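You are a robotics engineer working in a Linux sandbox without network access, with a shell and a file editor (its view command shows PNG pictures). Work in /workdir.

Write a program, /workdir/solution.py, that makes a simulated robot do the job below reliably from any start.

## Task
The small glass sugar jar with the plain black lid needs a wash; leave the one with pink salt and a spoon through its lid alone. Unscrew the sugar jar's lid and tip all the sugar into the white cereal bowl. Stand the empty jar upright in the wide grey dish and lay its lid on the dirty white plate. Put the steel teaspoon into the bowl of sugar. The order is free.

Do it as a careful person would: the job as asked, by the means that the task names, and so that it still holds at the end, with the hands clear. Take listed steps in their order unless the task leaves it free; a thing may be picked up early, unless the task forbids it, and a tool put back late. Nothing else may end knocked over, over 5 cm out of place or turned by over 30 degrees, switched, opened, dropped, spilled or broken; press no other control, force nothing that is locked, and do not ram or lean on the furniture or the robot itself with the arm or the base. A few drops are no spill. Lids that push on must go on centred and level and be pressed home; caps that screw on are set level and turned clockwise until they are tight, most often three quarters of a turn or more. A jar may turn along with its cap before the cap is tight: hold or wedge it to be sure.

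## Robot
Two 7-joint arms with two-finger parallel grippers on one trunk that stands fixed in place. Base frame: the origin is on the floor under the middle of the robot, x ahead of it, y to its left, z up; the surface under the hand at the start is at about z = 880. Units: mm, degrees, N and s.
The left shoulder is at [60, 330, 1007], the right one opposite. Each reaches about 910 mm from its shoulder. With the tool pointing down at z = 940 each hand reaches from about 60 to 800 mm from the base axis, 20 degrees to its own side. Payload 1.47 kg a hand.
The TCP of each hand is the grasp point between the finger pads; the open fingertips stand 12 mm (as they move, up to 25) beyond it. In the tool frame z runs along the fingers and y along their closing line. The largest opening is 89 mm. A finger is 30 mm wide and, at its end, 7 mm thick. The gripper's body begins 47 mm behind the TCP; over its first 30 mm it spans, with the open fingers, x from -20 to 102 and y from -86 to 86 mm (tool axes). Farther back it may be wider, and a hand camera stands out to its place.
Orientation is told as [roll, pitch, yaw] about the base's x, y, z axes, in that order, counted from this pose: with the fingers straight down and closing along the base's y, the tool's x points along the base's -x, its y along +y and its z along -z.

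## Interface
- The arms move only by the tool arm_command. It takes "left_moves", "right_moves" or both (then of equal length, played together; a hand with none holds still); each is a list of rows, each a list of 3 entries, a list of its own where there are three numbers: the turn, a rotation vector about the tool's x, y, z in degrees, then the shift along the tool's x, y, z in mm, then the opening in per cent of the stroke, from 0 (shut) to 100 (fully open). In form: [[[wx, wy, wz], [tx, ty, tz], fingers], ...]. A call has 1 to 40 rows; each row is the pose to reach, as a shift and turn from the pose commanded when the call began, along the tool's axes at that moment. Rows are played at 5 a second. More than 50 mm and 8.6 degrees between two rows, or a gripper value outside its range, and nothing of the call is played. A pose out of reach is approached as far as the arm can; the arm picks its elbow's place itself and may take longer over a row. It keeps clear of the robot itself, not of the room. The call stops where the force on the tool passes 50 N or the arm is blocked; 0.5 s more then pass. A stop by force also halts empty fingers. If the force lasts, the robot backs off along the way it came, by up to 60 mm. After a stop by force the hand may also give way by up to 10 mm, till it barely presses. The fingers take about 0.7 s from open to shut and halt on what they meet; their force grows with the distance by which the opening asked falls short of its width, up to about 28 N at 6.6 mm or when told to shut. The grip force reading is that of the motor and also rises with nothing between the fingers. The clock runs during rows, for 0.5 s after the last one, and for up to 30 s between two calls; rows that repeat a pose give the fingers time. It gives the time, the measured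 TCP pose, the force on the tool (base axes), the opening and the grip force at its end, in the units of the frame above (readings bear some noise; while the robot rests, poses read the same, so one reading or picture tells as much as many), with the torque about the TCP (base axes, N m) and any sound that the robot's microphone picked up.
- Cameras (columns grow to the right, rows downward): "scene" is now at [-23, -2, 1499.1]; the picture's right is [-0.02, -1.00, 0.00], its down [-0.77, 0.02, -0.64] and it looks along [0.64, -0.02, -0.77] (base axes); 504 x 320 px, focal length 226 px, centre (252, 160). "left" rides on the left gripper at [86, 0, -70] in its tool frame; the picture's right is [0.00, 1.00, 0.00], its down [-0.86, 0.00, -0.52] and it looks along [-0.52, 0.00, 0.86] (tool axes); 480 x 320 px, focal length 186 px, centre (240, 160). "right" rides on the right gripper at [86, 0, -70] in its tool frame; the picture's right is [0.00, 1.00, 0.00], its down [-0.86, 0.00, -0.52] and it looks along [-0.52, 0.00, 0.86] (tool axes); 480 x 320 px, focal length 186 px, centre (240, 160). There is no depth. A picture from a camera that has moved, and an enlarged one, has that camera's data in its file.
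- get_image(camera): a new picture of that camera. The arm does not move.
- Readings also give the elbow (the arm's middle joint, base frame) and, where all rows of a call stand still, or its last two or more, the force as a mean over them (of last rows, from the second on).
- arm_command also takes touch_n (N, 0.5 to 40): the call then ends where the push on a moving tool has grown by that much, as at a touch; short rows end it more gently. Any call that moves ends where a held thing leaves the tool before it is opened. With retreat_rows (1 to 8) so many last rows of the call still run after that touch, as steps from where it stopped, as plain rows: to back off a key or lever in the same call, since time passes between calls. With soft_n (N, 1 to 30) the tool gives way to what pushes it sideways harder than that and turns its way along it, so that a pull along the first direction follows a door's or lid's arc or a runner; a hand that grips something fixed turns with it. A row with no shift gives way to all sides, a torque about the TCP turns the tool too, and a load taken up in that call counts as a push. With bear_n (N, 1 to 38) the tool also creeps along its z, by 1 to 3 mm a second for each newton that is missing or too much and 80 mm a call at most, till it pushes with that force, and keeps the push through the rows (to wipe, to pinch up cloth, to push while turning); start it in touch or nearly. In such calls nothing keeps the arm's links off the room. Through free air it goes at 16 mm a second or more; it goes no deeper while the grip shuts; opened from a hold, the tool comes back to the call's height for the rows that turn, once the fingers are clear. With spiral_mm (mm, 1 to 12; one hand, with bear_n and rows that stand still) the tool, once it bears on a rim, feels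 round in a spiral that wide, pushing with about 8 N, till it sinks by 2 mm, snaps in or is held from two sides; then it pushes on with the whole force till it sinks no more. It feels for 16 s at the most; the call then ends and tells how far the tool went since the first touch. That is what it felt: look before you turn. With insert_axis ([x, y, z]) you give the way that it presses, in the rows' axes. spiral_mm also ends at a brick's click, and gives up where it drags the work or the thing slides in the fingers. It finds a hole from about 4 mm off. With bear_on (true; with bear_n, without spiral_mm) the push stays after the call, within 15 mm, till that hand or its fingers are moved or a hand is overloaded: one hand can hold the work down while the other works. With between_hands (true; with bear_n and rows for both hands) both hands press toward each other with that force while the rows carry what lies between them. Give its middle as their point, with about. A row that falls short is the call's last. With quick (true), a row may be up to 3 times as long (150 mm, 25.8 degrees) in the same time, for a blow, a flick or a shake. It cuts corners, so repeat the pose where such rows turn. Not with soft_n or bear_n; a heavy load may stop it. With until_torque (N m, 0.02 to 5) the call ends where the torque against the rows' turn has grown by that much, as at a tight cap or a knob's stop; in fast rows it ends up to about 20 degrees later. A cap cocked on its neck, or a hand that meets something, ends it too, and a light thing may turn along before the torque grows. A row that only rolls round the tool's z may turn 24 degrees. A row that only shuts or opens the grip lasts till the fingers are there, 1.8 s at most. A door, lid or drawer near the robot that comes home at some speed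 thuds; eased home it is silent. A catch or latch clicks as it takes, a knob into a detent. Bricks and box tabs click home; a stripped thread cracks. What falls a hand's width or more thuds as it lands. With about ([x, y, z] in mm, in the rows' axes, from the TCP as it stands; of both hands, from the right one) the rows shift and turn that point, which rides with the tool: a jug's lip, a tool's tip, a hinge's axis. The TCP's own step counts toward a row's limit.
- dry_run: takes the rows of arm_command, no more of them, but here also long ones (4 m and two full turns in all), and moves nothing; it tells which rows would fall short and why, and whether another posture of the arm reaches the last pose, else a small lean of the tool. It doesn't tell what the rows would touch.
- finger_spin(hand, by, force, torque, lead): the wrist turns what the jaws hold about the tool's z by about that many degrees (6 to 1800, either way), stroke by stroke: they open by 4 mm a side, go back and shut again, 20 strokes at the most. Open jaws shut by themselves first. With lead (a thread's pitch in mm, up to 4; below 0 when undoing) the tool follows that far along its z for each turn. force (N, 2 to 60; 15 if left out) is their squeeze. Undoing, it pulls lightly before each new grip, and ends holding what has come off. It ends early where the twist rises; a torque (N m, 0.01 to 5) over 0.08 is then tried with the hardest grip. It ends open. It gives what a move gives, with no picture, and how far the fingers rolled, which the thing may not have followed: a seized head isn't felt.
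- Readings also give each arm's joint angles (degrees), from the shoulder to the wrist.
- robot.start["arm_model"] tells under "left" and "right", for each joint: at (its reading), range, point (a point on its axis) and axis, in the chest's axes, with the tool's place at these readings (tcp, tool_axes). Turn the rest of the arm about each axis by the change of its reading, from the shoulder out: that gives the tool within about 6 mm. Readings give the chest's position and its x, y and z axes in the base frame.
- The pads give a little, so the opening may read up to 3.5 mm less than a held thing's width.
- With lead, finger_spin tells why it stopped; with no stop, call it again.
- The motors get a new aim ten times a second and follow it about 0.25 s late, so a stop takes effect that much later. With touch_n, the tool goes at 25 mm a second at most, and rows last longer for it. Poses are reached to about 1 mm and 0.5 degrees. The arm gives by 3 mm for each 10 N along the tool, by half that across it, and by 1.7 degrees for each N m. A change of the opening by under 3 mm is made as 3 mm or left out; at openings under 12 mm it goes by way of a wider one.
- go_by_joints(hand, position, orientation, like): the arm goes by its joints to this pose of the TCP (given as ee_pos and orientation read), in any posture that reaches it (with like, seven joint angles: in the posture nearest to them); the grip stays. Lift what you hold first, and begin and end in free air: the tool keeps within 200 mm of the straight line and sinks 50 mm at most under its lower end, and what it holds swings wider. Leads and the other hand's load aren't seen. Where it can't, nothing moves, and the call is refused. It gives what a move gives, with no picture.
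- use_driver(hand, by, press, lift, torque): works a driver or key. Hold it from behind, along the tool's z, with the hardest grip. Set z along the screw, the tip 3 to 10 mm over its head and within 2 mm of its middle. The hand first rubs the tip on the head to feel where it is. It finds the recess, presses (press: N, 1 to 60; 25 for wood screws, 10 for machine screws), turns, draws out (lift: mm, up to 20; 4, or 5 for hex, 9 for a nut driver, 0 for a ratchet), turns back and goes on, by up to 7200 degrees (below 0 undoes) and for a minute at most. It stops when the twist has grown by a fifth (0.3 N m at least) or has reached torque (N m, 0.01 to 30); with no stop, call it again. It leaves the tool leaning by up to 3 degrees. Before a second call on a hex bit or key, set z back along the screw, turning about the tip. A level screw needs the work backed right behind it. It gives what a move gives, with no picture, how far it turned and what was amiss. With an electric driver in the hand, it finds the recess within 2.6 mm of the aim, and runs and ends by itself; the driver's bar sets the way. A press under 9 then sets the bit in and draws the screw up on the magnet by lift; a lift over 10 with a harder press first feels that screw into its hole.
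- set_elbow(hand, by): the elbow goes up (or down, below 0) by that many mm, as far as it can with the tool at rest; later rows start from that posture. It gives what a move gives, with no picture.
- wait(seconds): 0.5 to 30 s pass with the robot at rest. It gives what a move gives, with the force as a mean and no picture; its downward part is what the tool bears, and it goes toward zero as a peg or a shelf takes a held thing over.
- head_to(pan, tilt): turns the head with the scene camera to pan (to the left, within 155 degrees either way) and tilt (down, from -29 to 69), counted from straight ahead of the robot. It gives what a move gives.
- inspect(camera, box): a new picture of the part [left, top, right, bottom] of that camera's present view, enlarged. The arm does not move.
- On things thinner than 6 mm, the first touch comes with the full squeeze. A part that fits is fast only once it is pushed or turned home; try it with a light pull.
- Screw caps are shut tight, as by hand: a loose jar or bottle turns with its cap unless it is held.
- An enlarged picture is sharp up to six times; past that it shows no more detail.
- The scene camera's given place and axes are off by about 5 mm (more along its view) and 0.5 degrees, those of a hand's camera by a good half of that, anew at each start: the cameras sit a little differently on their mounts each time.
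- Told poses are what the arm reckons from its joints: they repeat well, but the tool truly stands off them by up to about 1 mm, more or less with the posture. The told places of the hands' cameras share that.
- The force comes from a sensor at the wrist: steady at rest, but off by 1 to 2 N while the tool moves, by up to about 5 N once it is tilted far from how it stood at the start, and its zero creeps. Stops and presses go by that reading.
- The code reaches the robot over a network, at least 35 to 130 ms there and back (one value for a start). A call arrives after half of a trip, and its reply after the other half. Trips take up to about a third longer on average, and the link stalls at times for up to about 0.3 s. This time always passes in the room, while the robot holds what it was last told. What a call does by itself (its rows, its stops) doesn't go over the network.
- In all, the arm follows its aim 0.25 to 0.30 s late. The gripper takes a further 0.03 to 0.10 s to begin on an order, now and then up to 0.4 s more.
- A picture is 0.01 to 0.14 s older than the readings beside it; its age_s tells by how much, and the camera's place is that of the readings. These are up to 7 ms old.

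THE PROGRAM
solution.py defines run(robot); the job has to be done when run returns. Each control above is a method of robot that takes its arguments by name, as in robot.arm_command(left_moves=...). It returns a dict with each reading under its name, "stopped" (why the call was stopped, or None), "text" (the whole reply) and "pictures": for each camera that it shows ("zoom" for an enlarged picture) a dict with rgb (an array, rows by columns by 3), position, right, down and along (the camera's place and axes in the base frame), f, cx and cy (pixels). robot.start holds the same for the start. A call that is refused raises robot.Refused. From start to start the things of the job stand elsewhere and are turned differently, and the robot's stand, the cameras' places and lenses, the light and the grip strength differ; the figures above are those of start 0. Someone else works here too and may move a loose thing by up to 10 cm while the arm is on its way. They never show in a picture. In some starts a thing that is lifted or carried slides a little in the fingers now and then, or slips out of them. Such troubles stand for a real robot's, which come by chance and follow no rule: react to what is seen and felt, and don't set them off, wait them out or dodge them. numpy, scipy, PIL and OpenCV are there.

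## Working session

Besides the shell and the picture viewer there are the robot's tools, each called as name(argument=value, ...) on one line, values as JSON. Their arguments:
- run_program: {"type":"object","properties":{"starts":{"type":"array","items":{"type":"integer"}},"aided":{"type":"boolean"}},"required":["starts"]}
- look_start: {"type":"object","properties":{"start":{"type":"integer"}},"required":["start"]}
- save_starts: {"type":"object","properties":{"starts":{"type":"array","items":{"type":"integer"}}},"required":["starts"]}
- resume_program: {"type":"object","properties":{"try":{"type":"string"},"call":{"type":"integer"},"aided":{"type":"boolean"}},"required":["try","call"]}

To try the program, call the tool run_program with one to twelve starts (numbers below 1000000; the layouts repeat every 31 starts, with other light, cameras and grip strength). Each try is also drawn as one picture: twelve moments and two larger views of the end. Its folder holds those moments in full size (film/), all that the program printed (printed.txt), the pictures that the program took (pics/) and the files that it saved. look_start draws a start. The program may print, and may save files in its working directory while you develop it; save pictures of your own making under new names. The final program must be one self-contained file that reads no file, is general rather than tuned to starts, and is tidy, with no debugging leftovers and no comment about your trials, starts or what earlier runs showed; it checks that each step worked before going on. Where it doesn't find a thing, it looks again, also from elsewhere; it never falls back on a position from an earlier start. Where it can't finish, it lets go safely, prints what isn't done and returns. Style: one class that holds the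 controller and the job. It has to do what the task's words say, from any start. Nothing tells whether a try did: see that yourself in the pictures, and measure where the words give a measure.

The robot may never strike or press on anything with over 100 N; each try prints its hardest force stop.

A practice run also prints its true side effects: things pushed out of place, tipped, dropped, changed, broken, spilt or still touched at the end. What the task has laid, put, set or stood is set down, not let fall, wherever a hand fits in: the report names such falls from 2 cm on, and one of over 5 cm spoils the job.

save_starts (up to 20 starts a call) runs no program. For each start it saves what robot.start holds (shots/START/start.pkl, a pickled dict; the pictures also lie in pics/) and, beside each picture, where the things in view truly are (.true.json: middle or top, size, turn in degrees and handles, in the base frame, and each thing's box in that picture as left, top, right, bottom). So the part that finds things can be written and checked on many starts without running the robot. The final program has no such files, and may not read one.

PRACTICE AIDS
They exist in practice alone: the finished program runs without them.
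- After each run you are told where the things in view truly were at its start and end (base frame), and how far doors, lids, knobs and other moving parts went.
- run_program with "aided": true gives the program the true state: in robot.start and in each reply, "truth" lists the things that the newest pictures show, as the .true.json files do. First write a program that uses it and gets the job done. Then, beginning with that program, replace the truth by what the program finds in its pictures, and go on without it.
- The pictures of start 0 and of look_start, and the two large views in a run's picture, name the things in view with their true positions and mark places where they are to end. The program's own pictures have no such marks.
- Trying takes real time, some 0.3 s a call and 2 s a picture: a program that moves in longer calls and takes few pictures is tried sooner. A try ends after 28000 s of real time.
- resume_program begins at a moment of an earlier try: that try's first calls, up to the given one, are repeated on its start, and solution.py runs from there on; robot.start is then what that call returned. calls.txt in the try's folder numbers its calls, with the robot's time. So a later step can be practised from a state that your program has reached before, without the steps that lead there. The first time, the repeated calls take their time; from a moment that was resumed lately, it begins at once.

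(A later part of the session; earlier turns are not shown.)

View /tmp/m.png

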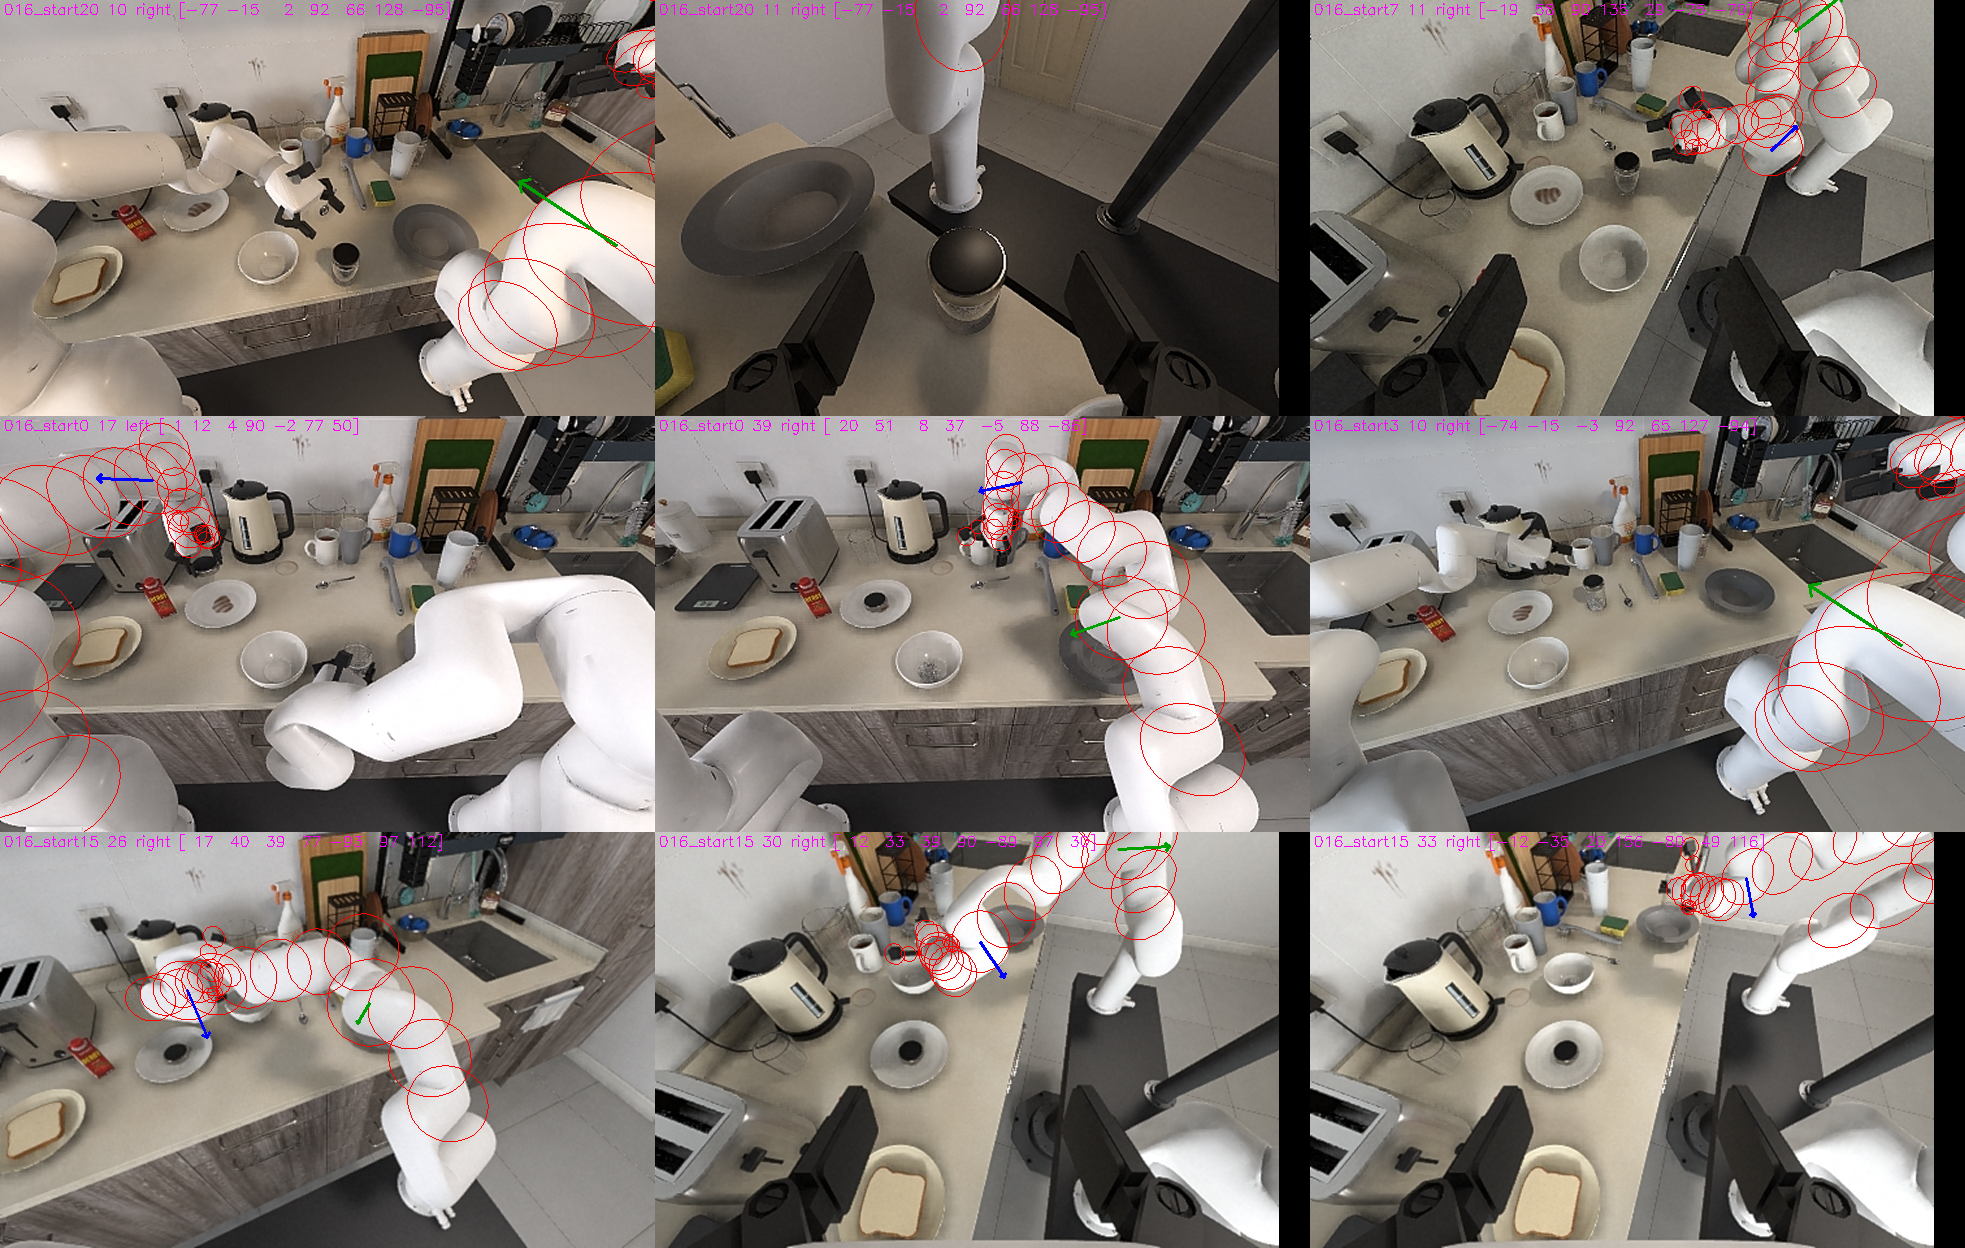

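```bash
cd /workdir && wc -l src/*.py && cat src/a_head.py src/b_model.py
```

```text
  149 src/a_head.py
  172 src/b_model.py
  107 src/c_move.py
  220 src/d_see.py
  446 src/e_job.py
 1094 total
"""Empty the sugar jar into the cereal bowl, then put jar, lid and teaspoon in their places.

One hand holds the jar from the side while the other unscrews the lid from above. Every move is
first rehearsed on a model of the arms. Lengths are in mm and angles in degrees.
"""
from contextlib import suppress
from functools import partial
from types import SimpleNamespace

import cv2
import numpy as np
from scipy import ndimage
from scipy.spatial.transform import Rotation

HANDS = ("left", "right")
CAMERAS = ("scene", *HANDS)
OTHER = {"left": "right", "right": "left"}
SIDE = {"left": 1, "right": -1}
UP = np.array([0.0, 0.0, 1.0])
TOOL_DOWN = np.diag([-1.0, 1.0, -1.0])
COUNTER = 880.0
STROKE = 89.0

# Round things: radius of the floor, radius and height of the rim, height of the floor.
SHAPES = {
    "bowl": (40, 75, 68, 9),
    "dish": (50, 115, 45, 6),
    "plate": (60, 100, 20, 6),
    "jar": (0, 34, 111, 111),
    "lid": (0, 34, 20, 20),
}
# How round things look: radius and height of the outline, then by how much they are darker and
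# cooler than what is around them (too little, enough, not yet too much, too much).
LOOKS = {
    "bowl": (74, 68, (-1.2, -0.8, 0.15, 0.5), (-0.02, 0.05, 0.3, 0.45)),
    "dish": (114, 45, (-0.1, 0.15, 1.1, 1.6), (-0.02, 0.05, 0.3, 0.45)),
    "plate": (99, 20, (-1.0, -0.7, 0.05, 0.3), (-0.02, 0.05, 0.3, 0.45)),
    "jar": (32, 111, (0.4, 1.2, 8, 9), None),
    "lid": (32, 20, (0.4, 1.2, 8, 9), None),
    "open jar": (31, 105, None, None),
}
HEADINGS = np.arange(0.0, 360, 6)
CELL = 2.5
FOUND, MOVED = 0.42, 15.0
CLUTTER_HEIGHT = 260.0
JAR_WIDTH, JAR_HEIGHT, LID_TOP = 66.0, 105.0, 111.0
LID_GRIP = 19.0
THREAD_PITCH = 3.0
SPOON_GRIP, SPOON_OPENING = 12.0, 30.0

# Side grips on the jar (pitch of the hand, height over the foot). The low one leaves room for the
# other hand on the lid; the high one keeps the hand over the rims of bowl and dish.
LOW_GRIP, HIGH_GRIP = (10.0, 56.0), (18.0, 76.0)
CARRY_GRIPS = (HIGH_GRIP, (40.0, 76.0))
JAR_DEPTH = 4.0
LIFT = 22.0

# The robot as balls (x, y, z, radius). Those of a finger count y from its pad.
FINGER_BALLS = np.array([(9, 4, 12, 7), (-9, 4, 12, 7), (0, 9, -12, 15), (0, 22, -42, 16), (0, 30, -62, 15)], float)
HAND_BALLS = np.array([(3, 27, -72, 27), (3, -27, -72, 27), (0, 14, -110, 39), (0, -14, -110, 39), (0, 0, -150, 45),
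                       (-44, 0, -97, 18), (-44, 0, -113, 18), (93, 0, -85, 23), (62, 0, -108, 17),
                       (0, 0, -195, 41), (0, 0, -240, 42), (0, 0, -270, 42)], float)
ARM_RADII = np.array([55, 55, 52, 50, 50, 55, 68, 62, 62, 62], float)
TRUNK_BALLS = np.array([(-70, 0, z, 85) for z in range(950, 1451, 100)] + [(-40, 0, 1500, 100)], float)
JOINT_LOW = np.array([-155, -45, -155, 38, -155, -77, -155], float)
JOINT_HIGH = np.array([155, 100, 155, 160, 155, 138, 155], float)
GOOD, BEARABLE = 12.0, 45.0
ROUNDS = 12


def turn(vector):
    """Rotation matrices of rotation vectors."""
    return Rotation.from_rotvec(vector, degrees=True).as_matrix()


def turn_between(start, end):
    """Rotation vectors, in base axes, that take one orientation to the other."""
    step = end @ np.swapaxes(start, -1, -2)
    sine = (step[..., [2, 0, 1], [1, 2, 0]] - step[..., [1, 2, 0], [2, 0, 1]]) / 2
    size = np.linalg.norm(sine, axis=-1, keepdims=True) + 1e-12
    cosine = (np.trace(step, axis1=-2, axis2=-1)[..., None] - 1) / 2
    return sine / size * np.degrees(np.arctan2(size, cosine))


def along(length, direction=UP):
    """Vectors of the given lengths in a direction."""
    return np.asarray(length, float)[..., None] * direction


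def level(heading):
    """Horizontal unit vectors."""
    angle = np.radians(heading)
    return np.stack([np.cos(angle), np.sin(angle), np.zeros_like(angle)], -1)


def bearing(vector):
    """Heading of vectors, seen from above."""
    return np.degrees(np.arctan2(vector[..., 1], vector[..., 0]))


def facing(heading, pitch, roll=0.0):
    """Tool orientation with the fingers along a heading, pitched down, and the camera on top."""
    return (turn(along(heading)) @ turn(along(pitch - 90, np.array([0, 1, 0]))) @ TOOL_DOWN
            @ turn(along(180 + roll)))


def apart(one, other):
    """Horizontal distance."""
    return np.linalg.norm((one - other)[..., :2], axis=-1)


def square(span, cell=CELL):
    """A level grid of offsets that reaches so far to each side."""
    steps = np.arange(-(span // cell), span // cell + 1) * cell
    return np.dstack(np.meshgrid(steps, steps, 0.0, indexing="ij"))


def between(start, end, step, angle):
    """Poses that lead straight from one pose to another in steps no larger than given."""
    shift, spin = end[0] - start[0], turn_between(start[1], end[1])
    count = int(np.ceil(max(np.linalg.norm(shift, axis=-1).max() / step,
                            np.linalg.norm(spin, axis=-1).max() / angle, 1)))
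    return [(start[0] + shift * k / count, turn(spin * k / count) @ start[1]) for k in range(1, count + 1)]


def cheapest(options):
    return min(options, key=lambda option: option.cost)


class Job:
    """Controls both arms and does the job. A step that goes wrong raises RuntimeError."""

    def __init__(self, robot):
        self.robot = robot
        self.state = dict(robot.start)
        self.random = np.random.default_rng(0)
        self.arms = {hand: self.arm_model(hand) for hand in HANDS}
        self.aim = {hand: self.pose(hand) for hand in HANDS}
        self.opening = {hand: STROKE for hand in HANDS}
        self.held = {hand: None for hand in HANDS}
        self.ahead = robot.start["head pan, tilt"][0]
        self.middle = along(COUNTER) + 540 * level(self.ahead)
        self.at = {}
        self.refused = []
        self.spoon_heading = 0.0
        self.clutter = self.gaps = self.spots = self.came_from = None
        self.opened = self.poured = self.dipped = False
        self.first_views = [self.view(picture, camera) for camera, picture in robot.start["pictures"].items()]

    # ------------------------------------------------------------------ model of the arms

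    def arm_model(self, hand):
        model = self.state["arm_model"][hand]
        axes, chest = np.array(self.state["chest axes"]).T, np.array(self.state["chest position"])
        spin = np.array(model["axis"]) @ axes.T
        spin /= np.linalg.norm(spin, axis=1, keepdims=True)
        return SimpleNamespace(zero=np.array(model["at"]), range=np.array(model["range"]), axes=spin,
                               points=np.array(model["point"]) @ axes.T + chest,
                               cross=np.array([np.cross(np.eye(3), axis) for axis in spin]),
                               tcp=axes @ model["tcp"] + chest, tool=axes @ np.array(model["tool_axes"]).T)

    def forward(self, hand, joints):
        """TCP, tool axes, joint points and joint axes for each row of joint angles."""
        arm = self.arms[hand]
        angles = np.radians(np.atleast_2d(joints) - arm.zero)[..., None, None]
        spin, shift = np.tile(np.eye(3), (len(angles), 1, 1)), 0.0
        points, axes = np.empty((2, len(angles), 7, 3))
        for j, cross in enumerate(arm.cross):
            points[:, j], axes[:, j] = spin @ arm.points[j] + shift, spin @ arm.axes[j]
            spin = spin @ (np.eye(3) + np.sin(angles[:, j]) * cross + (1 - np.cos(angles[:, j])) * (cross @ cross))
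            shift = points[:, j] - spin @ arm.points[j]
        return spin @ arm.tcp + shift, spin @ arm.tool, points, axes

    def inverse(self, hand, joints, pose, steps):
        """Go toward a pose with the least joint motion, as the arm does in its rows."""
        limits = self.arms[hand].range
        for _ in range(steps):
            tcp, tool, points, axes = self.forward(hand, joints)
            error = np.c_[pose[0] - tcp, 250 * np.radians(turn_between(tool, pose[1]))]
            jacobian = np.concatenate([np.cross(axes, tcp[:, None] - points), 250 * axes], 2)
            normal = jacobian.transpose(0, 2, 1) @ jacobian + 150 * np.eye(6)
            change = np.degrees(jacobian @ np.linalg.solve(normal, error[..., None]))[..., 0]
            change /= np.maximum(1, np.abs(change).max(1, keepdims=True) / 25)
            joints = np.clip(joints + change, limits[:, 0] + 3, limits[:, 1] - 3)
        return joints

    def balls(self, hand, joints, opening, load=None):
        """Centres and radii of the balls that stand for arm, hand, fingers and load, in that order."""
        tcp, tool, points, axes = self.forward(hand, joints)
        finger = FINGER_BALLS + (0, opening / 2, 0, 0)
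        local = np.vstack([HAND_BALLS, finger, finger * (1, -1, 1, 1)] + ([load.balls] if load else []))
        shoulder, upper, elbow, wrist = (points[:, j] for j in (0, 2, 3, 5))
        forearm = axes[:, 4] * np.sum(axes[:, 4] * (wrist - elbow), 1, keepdims=True)
        arm = [wrist - share * forearm for share in (0, 0.2, 0.4, 0.6, 0.8, 1)] + [elbow]
        arm += [shoulder + share * (upper - shoulder) for share in (0.9, 0.6, 0.3)]
        centres = np.concatenate([np.stack(arm, 1), tcp[:, None] + local[:, :3] @ tool.transpose(0, 2, 1)], 1)
        return centres, np.r_[ARM_RADII, local[:, 3]]

    def crowding(self, hand, joints, opening, load=None, touch=(), partner=None, margin=10):
        """Cost of postures: for joints near their limits and for coming near things or the robot.

        touch names what the fingers are meant to come near. partner is the posture that the other
        arm will have, if not its present one.
        """
        centres, radii = self.balls(hand, joints, opening, load)
        index = np.arange(len(radii))
        in_arm, in_fingers = index < len(ARM_RADII), index >= len(ARM_RADII) + len(HAND_BALLS)
        margin = np.maximum(margin, 18 * in_arm)
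        height = centres[..., 2] - COUNTER

        def squeeze(gap, name=None):
            depth = np.maximum(0, 1 - (gap - radii) / margin)
            return 20 * np.sum(depth ** 2 * ~(in_fingers & (name in touch)), 1)

        cost = np.sum((np.maximum(0, np.maximum(JOINT_LOW - joints, joints - JOINT_HIGH)) / 3) ** 2, -1)
        cost = cost + squeeze(height, "counter")
        for name, place in self.at.items():
            if name in SHAPES and not (load and name == load.name):
                floor, rim, top, bottom = SHAPES[name]
                out, over = apart(centres, place), centres[..., 2] - place[2]
                share = np.clip((out - floor) / (rim - floor), 0, 1)
                wall = (over - bottom - (top - bottom) * share) * np.cos(np.arctan2(top - bottom, rim - floor))
                edge = np.hypot(out - rim, np.maximum(0, over - top))
                cost += squeeze(np.where((out < rim) & (over < top + rim - out), np.minimum(wall, edge), edge), name)
        cost += np.minimum(0.3 * squeeze(self.room(centres)), 0.5 * BEARABLE)

        other = OTHER[hand]
        others, sizes = self.balls(other, self.joints(other) if partner is None else partner, STROKE)
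        bases = [(*self.arms[side].points[0] - along(drop), 72) for side in HANDS for drop in (0, 100)]
        body = np.vstack([np.c_[others[0], sizes], TRUNK_BALLS, bases])
        gaps = np.sqrt(np.maximum(0, np.sum(centres ** 2, -1)[..., None] - 2 * centres @ body[:, :3].T
                                  + np.sum(body[:, :3] ** 2, -1))) - body[:, 3]
        gaps[:, len(ARM_RADII) - 3:len(ARM_RADII), -len(bases):] = np.inf
        gaps[:, ~in_arm, len(ARM_RADII):len(sizes)] += 25
        return cost + squeeze(gaps.min(2) - 25)

    def plan(self, hand, script, ranges, touch=(), opening=STROKE, near=None, load=None, partner=None):
        """Search for the values of a script, and the posture, with which the arm best follows it.

        script(*values) gives key poses and a cost of its own. The arm comes from the posture near.
        With a load, the way there is planned too: low over the counter, so that little can happen
        if the load slips. The plan has a cost, the values, the posture at each key pose, and the
        functions way() and poses(), which give the poses for things as they then stand.
        """
        near = self.joints(hand) if near is None else near
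        origin = [part[0] for part in self.forward(hand, near)[:2]]

        def course(*values):
            if load is None:
                poses, cost = script(*values)
                return [], poses, cost
            poses, cost = script(*values[:-2])
            return self.way(origin, poses[0], *values[-2:]), poses, cost + (values[-2] / 50) ** 2 + (values[-1] / 100) ** 2

        low, high = np.array(ranges + ([(0, 140), (-160, 160)] if load else []), float).T
        count, best = 900, None
        values = self.random.uniform(low, high, (count, len(low)))
        if load:
            joints = near + self.random.normal(size=(count, 7)) * self.random.uniform(0, 50, (count, 1))
        else:
            joints = self.random.uniform((-60, -40, -110, 50, -130, -70, -130), (60, 80, 110, 140, 130, 110, 130), (count, 7))
            joints[:, 0] -= SIDE[hand] * self.toward(hand, script(*values.T)[0][0][0])
            joints[:60] = near
        for spread in (0.5, 0.25, 0.1, 0):
            way, poses, cost = course(*values.T)
            path = way + poses
            joints = self.inverse(hand, joints, path[0], 16 if best is None else 6)
            cost = cost + np.sum(((joints - near) / (40 if load else 100)) ** 2, 1) + np.sum((joints[:, ::2] / 150) ** 2, 1)
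            keys, worst = [], 0.0
            for index, (last, key) in enumerate(zip(path[:1] + path, path)):
                for pose in between(last, key, 60, 22):
                    before, joints = joints, self.inverse(hand, joints, pose, 2)
                    tcp, tool = self.forward(hand, joints)[:2]
                    miss = np.linalg.norm(np.c_[tcp - pose[0], 4 * turn_between(tool, pose[1])], axis=1)
                    jerk = np.maximum(0, np.abs(joints - before).max(1) - 28)
                    crowd = self.crowding(hand, joints, opening, load, touch if index > len(way) else (), partner)
                    worst = np.maximum(worst, crowd + np.maximum(0, miss - 2) ** 2 + (jerk / 3) ** 2)
                keys.append(joints)
            cost += worst
            for other_hand, posture in self.refused:
                cost += 2 * BEARABLE * (other_hand == hand) * (np.abs(keys[-1] - posture).max(1) < 15)
            order = np.argsort(cost)[:20]
            if best is None or cost[order[0]] < best.cost:
                best = SimpleNamespace(hand=hand, cost=cost[order[0]], values=values[order[0]], first=keys[0][order[0]],
                                       keys=[key[order[0]] for key in keys[len(way):]])
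            parents = np.repeat(order, 10)
            joints = keys[0][parents] + spread * 60 * self.random.normal(size=(len(parents), 7))
            values = values[parents] + spread * (high - low) / 4 * self.random.normal(size=(len(parents), len(low)))
            values = np.clip(values, low, high)
        best.way, best.poses = (lambda: course(*best.values)[0]), (lambda: course(*best.values)[1])
        return best

    @staticmethod
    def way(start, end, rise, bend):
        """Poses on the way from start to end, risen over the start and bent aside by so many mm."""
        begin = start[0] + along(rise)
        finish = end[0] + along(np.maximum(0, begin[..., 2] - end[0][..., 2]))
        middle = (begin + finish) / 2 + along(bend * np.minimum(1, apart(begin, finish) / 200), level(bearing(finish - begin) + 90))
        halfway = turn(turn_between(start[1], end[1]) / 2) @ start[1]
        return [tuple(start), (begin, start[1]), (middle, halfway), (finish, end[1])]

    def route(self, hand, goal):
        """Postures that lead to the goal through free air."""
        start, shares = self.joints(hand), np.linspace(0, 1, 7)[1:, None]

        def cost(vias):
            ends = np.concatenate([np.tile(start, (len(vias), 1, 1)), vias, np.tile(goal, (len(vias), 1, 1))], 1)
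            legs = np.diff(ends, axis=1)
            joints = (ends[:, :-1, None] + shares * legs[:, :, None]).reshape(-1, 7)
            each = self.crowding(hand, joints, self.opening[hand], margin=30)
            return each.reshape(len(vias), -1).mean(1) + np.sum(legs ** 2, (1, 2)) / 4000

        vias = start + np.array([[1 / 3], [2 / 3]]) * (goal - start)
        if self.held[hand] or cost(vias[None])[0] < 0.5 + np.sum((goal - start) ** 2) / 12000:
            return [goal]
        for spread in (35, 30, 25, 20, 15, 12, 10, 8, 6, 4):
            trials = vias + spread * (self.random.normal(size=(120, 1, 7)) + 0.6 * self.random.normal(size=(120, 2, 7)))
            trials = np.concatenate([vias[None], np.clip(trials, JOINT_LOW, JOINT_HIGH)])
            vias = trials[np.argmin(cost(trials))]
        return [*vias, goal]
```

```bash
cd /workdir && cat src/c_move.py
```

```text
    # ------------------------------------------------------------------ moving

    def note(self, reply):
        self.state.update(reply)
        return reply

    def pose(self, hand):
        tool = Rotation.from_euler("xyz", self.state[f"{hand}_orientation"], degrees=True).as_matrix() @ TOOL_DOWN
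        return np.array(self.state[f"{hand}_ee_pos"]), tool

    def joints(self, hand):
        return np.array(self.state[f"{hand}_joint angles"])

    def force(self, hand):
        return np.array(self.state[f"{hand}_ft_force"])

    def travel(self, hand, goal):
        """Go to a posture by the joints, in short steps so that the arm keeps to the planned way."""
        for _ in range(4):
            if np.abs(goal - self.joints(hand)).max() < 4:
                return
            if all(self.swing(hand, via) for via in self.route(hand, goal)):
                return
        raise RuntimeError(f"the {hand} arm found no way")

    def swing(self, hand, goal):
        start = self.joints(hand)
        count = int(np.abs(goal - start).max() // (15 if self.held[hand] else 45)) + 1
        for joints in np.linspace(start, goal, count + 1)[1:]:
            tcp, tool = (part[0] for part in self.forward(hand, joints)[:2])
            angles = Rotation.from_matrix(tool @ TOOL_DOWN).as_euler("xyz", degrees=True)
            try:
                reply = self.note(self.robot.go_by_joints(hand=hand, position=tcp.tolist(), orientation=angles.tolist(),
                                                          like=joints.tolist()))
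            except self.robot.Refused:
                return False
            self.settle(hand, (tcp, tool), reply)
            if reply["stopped"]:
                raise RuntimeError(f"the {hand} arm was stopped: {reply['stopped']}")
            if np.abs(joints - self.joints(hand)).max() > 12:
                return False
        return True

    def settle(self, hand, target, reply):
        """Keep track of the commanded pose, from which rows count, and of what the hand holds."""
        tcp, tool = self.pose(hand)
        short = np.linalg.norm(tcp - target[0]) > 8 or np.linalg.norm(turn_between(tool, target[1])) > 4
        self.aim[hand] = (tcp, tool) if reply["stopped"] or short else target
        held = self.held[hand]
        if held and self.state[f"{hand}_width"] < held.width / 2:
            self.held[hand], self.at[held.name] = None, np.r_[tcp[:2], COUNTER]
            raise RuntimeError(f"the {held.name} slipped out of the {hand} hand")
        return short

    def rows(self, hand, poses):
        (origin, axes), last, rows = self.aim[hand], 0.0, []
        for tcp, tool in poses:
            spin = turn_between(axes, tool) @ axes
            last = spin if np.linalg.norm(spin - last) < 180 else spin * (1 - 360 / np.linalg.norm(spin))
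            rows.append([last.tolist(), ((tcp - origin) @ axes).tolist(), 100 * self.opening[hand] / STROKE])
        return {f"{hand}_moves": rows}

    def in_reach(self, hand, poses):
        """Ask the robot whether it could follow these poses."""
        path = [pose for last, key in zip([self.aim[hand]] + poses, poses) for pose in between(last, key, 150, 45)]
        return not any("fall short" in key for key in self.robot.dry_run(**self.rows(hand, path[:40])))

    def move(self, hand, *poses, step=20, angle=7, touch=None):
        """Go straight from pose to pose. With touch (N) the move may end early: says if it did."""
        path = [pose for last, key in zip((self.aim[hand],) + poses, poses) for pose in between(last, key, step, angle)]
        options = {"touch_n": touch} if touch else {}
        for first in range(0, len(path), 40):
            part = path[first:first + 40]
            reply = self.note(self.robot.arm_command(**self.rows(hand, part), **options))
            short = self.settle(hand, part[-1], reply)
            if reply["stopped"] and touch:
                return True
            if reply["stopped"] or short:
                raise RuntimeError(f"the {hand} hand fell short: {reply['stopped'] or 'out of reach'}")
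        return False

    def shift(self, hand, offset, **options):
        return self.move(hand, (self.aim[hand][0] + offset, self.aim[hand][1]), **options)

    def fingers(self, hand, opening):
        """Drive the fingers to an opening and give the width at which they halt."""
        self.opening[hand] = opening
        self.note(self.robot.arm_command(**{f"{hand}_moves": [[[0, 0, 0], [0, 0, 0], 100 * opening / STROKE]]}))
        return self.state[f"{hand}_width"]

    def grip(self, hand, name, least, most):
        width = self.fingers(hand, 0.0)
        if not least < width < most:
            raise RuntimeError(f"the {hand} hand missed the {name}")
        return width

    def release(self, hand, opening=STROKE):
        self.held[hand] = None
        self.fingers(hand, opening)

    def park(self, hand):
        """Take a hand high up and out of the way on its own side, with its camera turned to the work."""
        self.travel(hand, np.array([-68 - 0.6 * SIDE[hand] * self.ahead, -15, 0, 92, 66, 128, -95]))

    def overhead_posture(self, hand, aside):
        """The hand high over the work and looking down, so many degrees toward its own side."""
        return np.array([-SIDE[hand] * self.toward(hand, self.middle) - aside, -35, 0, 108, 0, 57, 0])
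```

```bash
cd /workdir && cat src/d_see.py
```

```text
    # ------------------------------------------------------------------ seeing

    def view(self, picture, camera):
        """A picture as layers: lightness, warmth, bare counter and freedom from the robot's own parts."""
        position, axes = np.array(picture["position"]), np.array([picture[key] for key in ("right", "down", "along")])
        red, green, blue = np.log(picture["rgb"].astype(np.float32) + 8).transpose(2, 0, 1)
        rows, columns = np.mgrid[2:red.shape[0]:4, 2:red.shape[1]:4]
        rays = np.dstack([columns - picture["cx"], rows - picture["cy"], np.full(rows.shape, picture["f"])]) @ axes
        rays /= np.linalg.norm(rays, axis=2, keepdims=True)
        free = np.ones(rows.shape, bool)
        for hand in HANDS:
            centres, radii = self.balls(hand, self.joints(hand), self.state[f"{hand}_width"], self.held[hand])
            offsets = centres[0] - position
            slack = np.sum(offsets ** 2, 1) - (radii + (1 if hand == camera else 10)) ** 2
            free &= ~np.any(rays @ offsets[slack > 400].T > np.sqrt(slack[slack > 400]), 2)
        free = cv2.resize(free.astype(np.float32), red.shape[::-1])
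        colours = np.dstack([(red + green + blue) / 3, (red + green) / 2 - blue, red - green])
        view = SimpleNamespace(position=position, axes=axes, f=picture["f"], middle=(picture["cx"], picture["cy"]))
        view.layers = np.dstack([colours[..., :2], self.bare_counter(view, colours, free), free])
        return view

    def snap(self, camera, around=None):
        """A new view from a camera, enlarged on what lies around a place if one is given."""
        view = self.view(self.robot.get_image(camera=camera)["pictures"][camera], camera)
        if around is not None:
            corners = np.clip(self.project(view, around + square(300, 100)).reshape(-1, 2), 0, view.layers.shape[1::-1])
            if np.ptp(corners, axis=0).min() > 40:
                box = [int(edge) for edge in (*corners.min(0), *corners.max(0))]
                view = self.view(self.robot.inspect(camera=camera, box=box)["pictures"]["zoom"], camera)
        return view

    @staticmethod
    def project(view, points):
        """Column and row at which points show in a view."""
        local = (points - view.position) @ view.axes.T
        return (view.f * local[..., :2] / np.maximum(local[..., 2:], 1) + view.middle - 0.5).astype(np.float32)

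    def sample(self, view, layers, points):
        return cv2.remap(layers.astype(np.float32), self.project(view, points), None, cv2.INTER_LINEAR)

    def flatten(self, view, points):
        """The layers of a view at a level grid of points, and the size of its pixels there in cells."""
        size = np.linalg.norm(points - view.position, axis=-1) / view.f / CELL
        layers = cv2.GaussianBlur(view.layers, (0, 0), np.clip(0.4 / size.min(), 0.3, 2))
        *layers, free = self.sample(view, layers, points).transpose(2, 0, 1)
        return *layers, ndimage.minimum_filter(free, 5) > 0.95, np.maximum(size, 1)

    def bare_counter(self, view, colours, free):
        """The pixels that show bare counter: large, smooth patches of its colour."""
        smooth = (ndimage.gaussian_gradient_magnitude(colours[..., 0], 1) < 0.028) & (free > 0.9)
        colours = cv2.GaussianBlur(colours, (0, 0), 1.5)
        samples = self.sample(view, np.dstack([colours, smooth]), self.middle + square(300, 10)).reshape(-1, 4)
        samples = samples[samples[:, 3] > 0.99, :3]
        if len(samples) < 20:
            return np.zeros_like(smooth)
        usual = np.median(samples[samples[:, 1] >= np.percentile(samples[:, 1], 40)], 0)
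        alike = np.all(np.abs(colours - usual + (0.3, -0.01, 0)) < (0.7, 0.075, 0.04), 2)
        labels = ndimage.label(ndimage.binary_opening(smooth & alike))[0]
        areas = np.bincount(labels.ravel())[1:]
        large = np.isin(labels, 1 + np.flatnonzero(areas > 0.15 * areas.max(initial=0)))
        return ndimage.binary_dilation(large, iterations=2)

    def map_clutter(self, views):
        """Carve away the space through which bare counter is seen; what stays on the counter is clutter."""
        grid, heights = self.middle + square(800, 10), np.arange(0.0, CLUTTER_HEIGHT, 10)
        votes = np.array([sum(self.sample(view, view.layers[..., 2], grid + along(height)) > 0.5 for view in views)
                          for height in heights])
        sure = cv2.findNonZero(np.uint8(ndimage.binary_opening(votes[0] > 1, iterations=2)))
        if sure is None:
            raise RuntimeError("the counter was not found")
        counter = cv2.fillConvexPoly(np.zeros(grid.shape[:2], np.uint8), cv2.convexHull(sure), 1)
        taken = (votes[0] == 0) & (np.maximum.accumulate(counter) > 0)
        for name, place in self.at.items():
            taken &= apart(grid, place) > SHAPES[name][1] + 25
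        steady = 50 * (ndimage.maximum_filter(ndimage.distance_transform_edt(taken), 5) - 0.9)
        self.clutter = np.minimum.accumulate(votes == 0) & taken & (heights[:, None, None] < steady)
        self.spots = grid[(ndimage.distance_transform_edt(counter) > 7) & ~taken]
        self.clear_away()

    def clear_away(self):
        """Take the spoon, once found, out of the clutter, and measure the room that is left."""
        if "spoon" in self.at:
            offsets = (self.middle + square(800, 10) - self.at["spoon"]) @ turn(along(self.spoon_heading))
            self.clutter &= np.any(np.abs(offsets[..., :2]) > (80, 30), 2)
        self.gaps = 10 * ndimage.distance_transform_edt(np.pad(~self.clutter, ((0, 25), (0, 0), (0, 0)), constant_values=True))

    def room(self, points):
        """Distance from points to the clutter; till that is mapped, it may stand anywhere."""
        if self.clutter is None:
            return points[..., 2] - COUNTER - CLUTTER_HEIGHT
        cells = (points - self.middle + (800, 800, 0)) / 10
        return ndimage.map_coordinates(self.gaps, np.moveaxis(cells, -1, 0)[[2, 0, 1]], order=1, mode="nearest")

    @staticmethod
    def gather(image, pattern):
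        """Weighted mean of an image under a pattern, for every place of the pattern."""
        pattern = (pattern / np.abs(pattern).sum()).astype(np.float32)
        return cv2.filter2D(image.astype(np.float32), -1, pattern, borderType=cv2.BORDER_CONSTANT)

    def match_round(self, name, view, points):
        """How well a round thing would fit a view at each point, and how much of it would show."""
        radius, height, darker, cooler = LOOKS[name]
        light, warm, _, free, size = self.flatten(view, points + along(height))
        offsets = square(radius + 25) @ (1, 1j, 0)
        out = np.abs(offsets) - radius
        ring = np.exp(-(out / 1.5) ** 2 / 2)
        across = ring * np.exp(2j * np.angle(offsets))
        slopes = [size * (ndimage.gaussian_filter(layer, blur, (1, 0)) + 1j * ndimage.gaussian_filter(layer, blur, (0, 1)))
                  for layer, blur in ((light, 0.7), (2 * warm, 1.2))]
        edges = free * np.sum(np.square(slopes), 0) / (np.sum(np.abs(slopes) ** 2, 0) + 0.012 ** 2)
        fit = np.maximum(0, self.gather(edges.real, across.real) + self.gather(edges.imag, across.imag)) * 2 / np.pi
        for layer, band in ((light, darker), (warm, cooler)):
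            if band and free.any():
                layer = free * (layer - np.median(layer[free]))
                outside, inside = (self.gather(layer, zone) / (self.gather(free, zone) + 0.01)
                                   for zone in ((out > 5) & (out < 22), (out < -4) & (out > -35)))
                fit *= np.interp(outside - inside, band, (0, 1, 1, 0))
        return fit[None], self.gather(free, ring)

    def match_spoon(self, view, points):
        """The same for the spoon, for each heading: its head and handle must stand out from a quiet ground."""
        light, warm, bare, free, _ = self.flatten(view, points + along(8))

        def stand_out(layer, unit):
            usual = np.median(layer[free]) if free.any() else 0
            coded = np.clip(128 + free * (layer - usual) * 8 / unit, 0, 255).astype(np.uint8)
            return (coded.astype(float) - cv2.medianBlur(coded, 25)) / 8

        odd = stand_out(light, 0.1) ** 2 + np.minimum(0, stand_out(cv2.GaussianBlur(warm, (0, 0), 1), 0.04)) ** 2
        odd = free * odd / (1 + odd)
        restless = odd + 0.3 * ~free
        fits = []
        for heading in HEADINGS:
            x, y, _ = (square(100) @ turn(along(heading))).transpose(2, 0, 1)
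            head = np.hypot((x - 47) / 1.5, y)
            handle = np.hypot(np.maximum(0, np.abs(x + 27) - 42), y)
            around = (head > 20) & (handle > 8)
            parts = [self.gather(odd, inner) - 1.5 * self.gather(restless, around & outer)
                     for inner, outer in ((head < 14, head < 30), (np.exp(-(handle / 3) ** 2), handle < 20))]
            fits.append(np.sqrt(np.prod(np.maximum(0, parts), 0)))
        disc = np.linalg.norm(square(60), axis=2) < 60
        seen = self.gather(free, disc)
        return 1.3 * np.array(fits) * np.minimum(seen, 2.5 * self.gather(bare, disc)), seen

    def find(self, name, views, centre, span):
        """The best fit for a thing within span of a place. The views may disagree as far as they are in doubt."""
        name = "open jar" if name == "jar" and self.opened else name
        points = centre + square(span + 25 + (LOOKS[name][0] if name in LOOKS else 70))
        total, shown, fits = 0.0, 0.0, []
        for view in views:
            fit, seen = self.match_spoon(view, points) if name == "spoon" else self.match_round(name, view, points)
            doubt = 2 + np.linalg.norm(view.position - centre) / 100
            slack = 2 * int(doubt / CELL) + 1
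            total = total + ndimage.maximum_filter(fit, (3, slack, slack), mode=("wrap", "constant", "constant"))
            shown = shown + seen
            fits.append((fit, doubt))
        score = np.max(total, 0) / (shown + 0.5) * (np.abs(points - centre).max(2) <= span)
        best = points.reshape(-1, 3)[score.argmax()]
        results, weights = [], []
        for fit, doubt in fits:
            fit = fit * (apart(points, best) < 1.5 * doubt + 3)
            index = fit.max((1, 2)).argmax()
            peak = np.maximum(0, fit[index] - 0.85 * fit.max()) + 1e-12 * (apart(points, best) < 1)
            results.append(np.r_[np.tensordot(peak, points, 2) / peak.sum(), level(HEADINGS[index]), doubt])
            weights.append(fit.max() ** 3 / doubt ** 2 + 1e-12)
        place, direction, (doubt,) = np.split(np.average(results, 0, weights), (3, 6))
        return SimpleNamespace(score=score.max(), place=place, heading=bearing(direction), doubt=doubt,
                               shown=shown[len(shown) // 2, len(shown) // 2], map=score, points=points)

    def believe(self, name, found):
        self.at[name] = found.place
        if name == "spoon":
            self.spoon_heading = found.heading

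    def look_again(self, name, cameras=CAMERAS):
        """Check on a thing that may have been moved, and say by how far."""
        found = self.find(name, [self.snap(camera) for camera in cameras], self.at[name], 125)
        if found.score < FOUND:
            if found.shown > 0.8:
                raise RuntimeError(f"the {name} is no longer where it was")
            return 0.0
        moved = apart(found.place, self.at[name])
        if moved > MOVED or found.doubt < 7:
            self.believe(name, found)
        return moved

    def survey(self):
        """Find the things that the next steps need, looking from more places while any is missing."""
        free = [hand for hand in HANDS if not self.held[hand]]
        for hand in free:
            self.park(hand)
        self.note(self.robot.head_to(pan=self.ahead, tilt=48))
        names = ["bowl", "dish", "plate", "jar"] + ["lid"] * self.opened + ["spoon"] * (self.poured and not self.dipped)
        missing = [name for name in names if name not in [held.name for held in self.held.values() if held]]
        views = [self.snap("scene", self.middle)] + [self.snap(hand) for hand in HANDS]
        for aside in (None, 20, -10, 45):
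            for hand in free if aside else ():
                self.travel(hand, self.overhead_posture(hand, aside))
                views.append(self.snap(hand))
                self.park(hand)
            if aside or self.clutter is not None:
                missing = [name for name in missing if not self.locate(name, views)]
            if not missing:
                break
        else:
            raise RuntimeError(f"the {missing[0]} was not found")
        if self.clutter is None:
            self.map_clutter(views + self.first_views + [self.snap("scene")])
        self.clear_away()

    def locate(self, name, views):
        """Search for a thing near where it last was, then anywhere."""
        areas = [(self.at[name], 125)] if name in self.at else []
        for centre, span in areas + [(self.middle, 420 if name == "spoon" else 620)]:
            found = self.find(name, views, centre, span)
            if found.score > FOUND + 0.05:
                self.believe(name, found)
                return True
        return False
```

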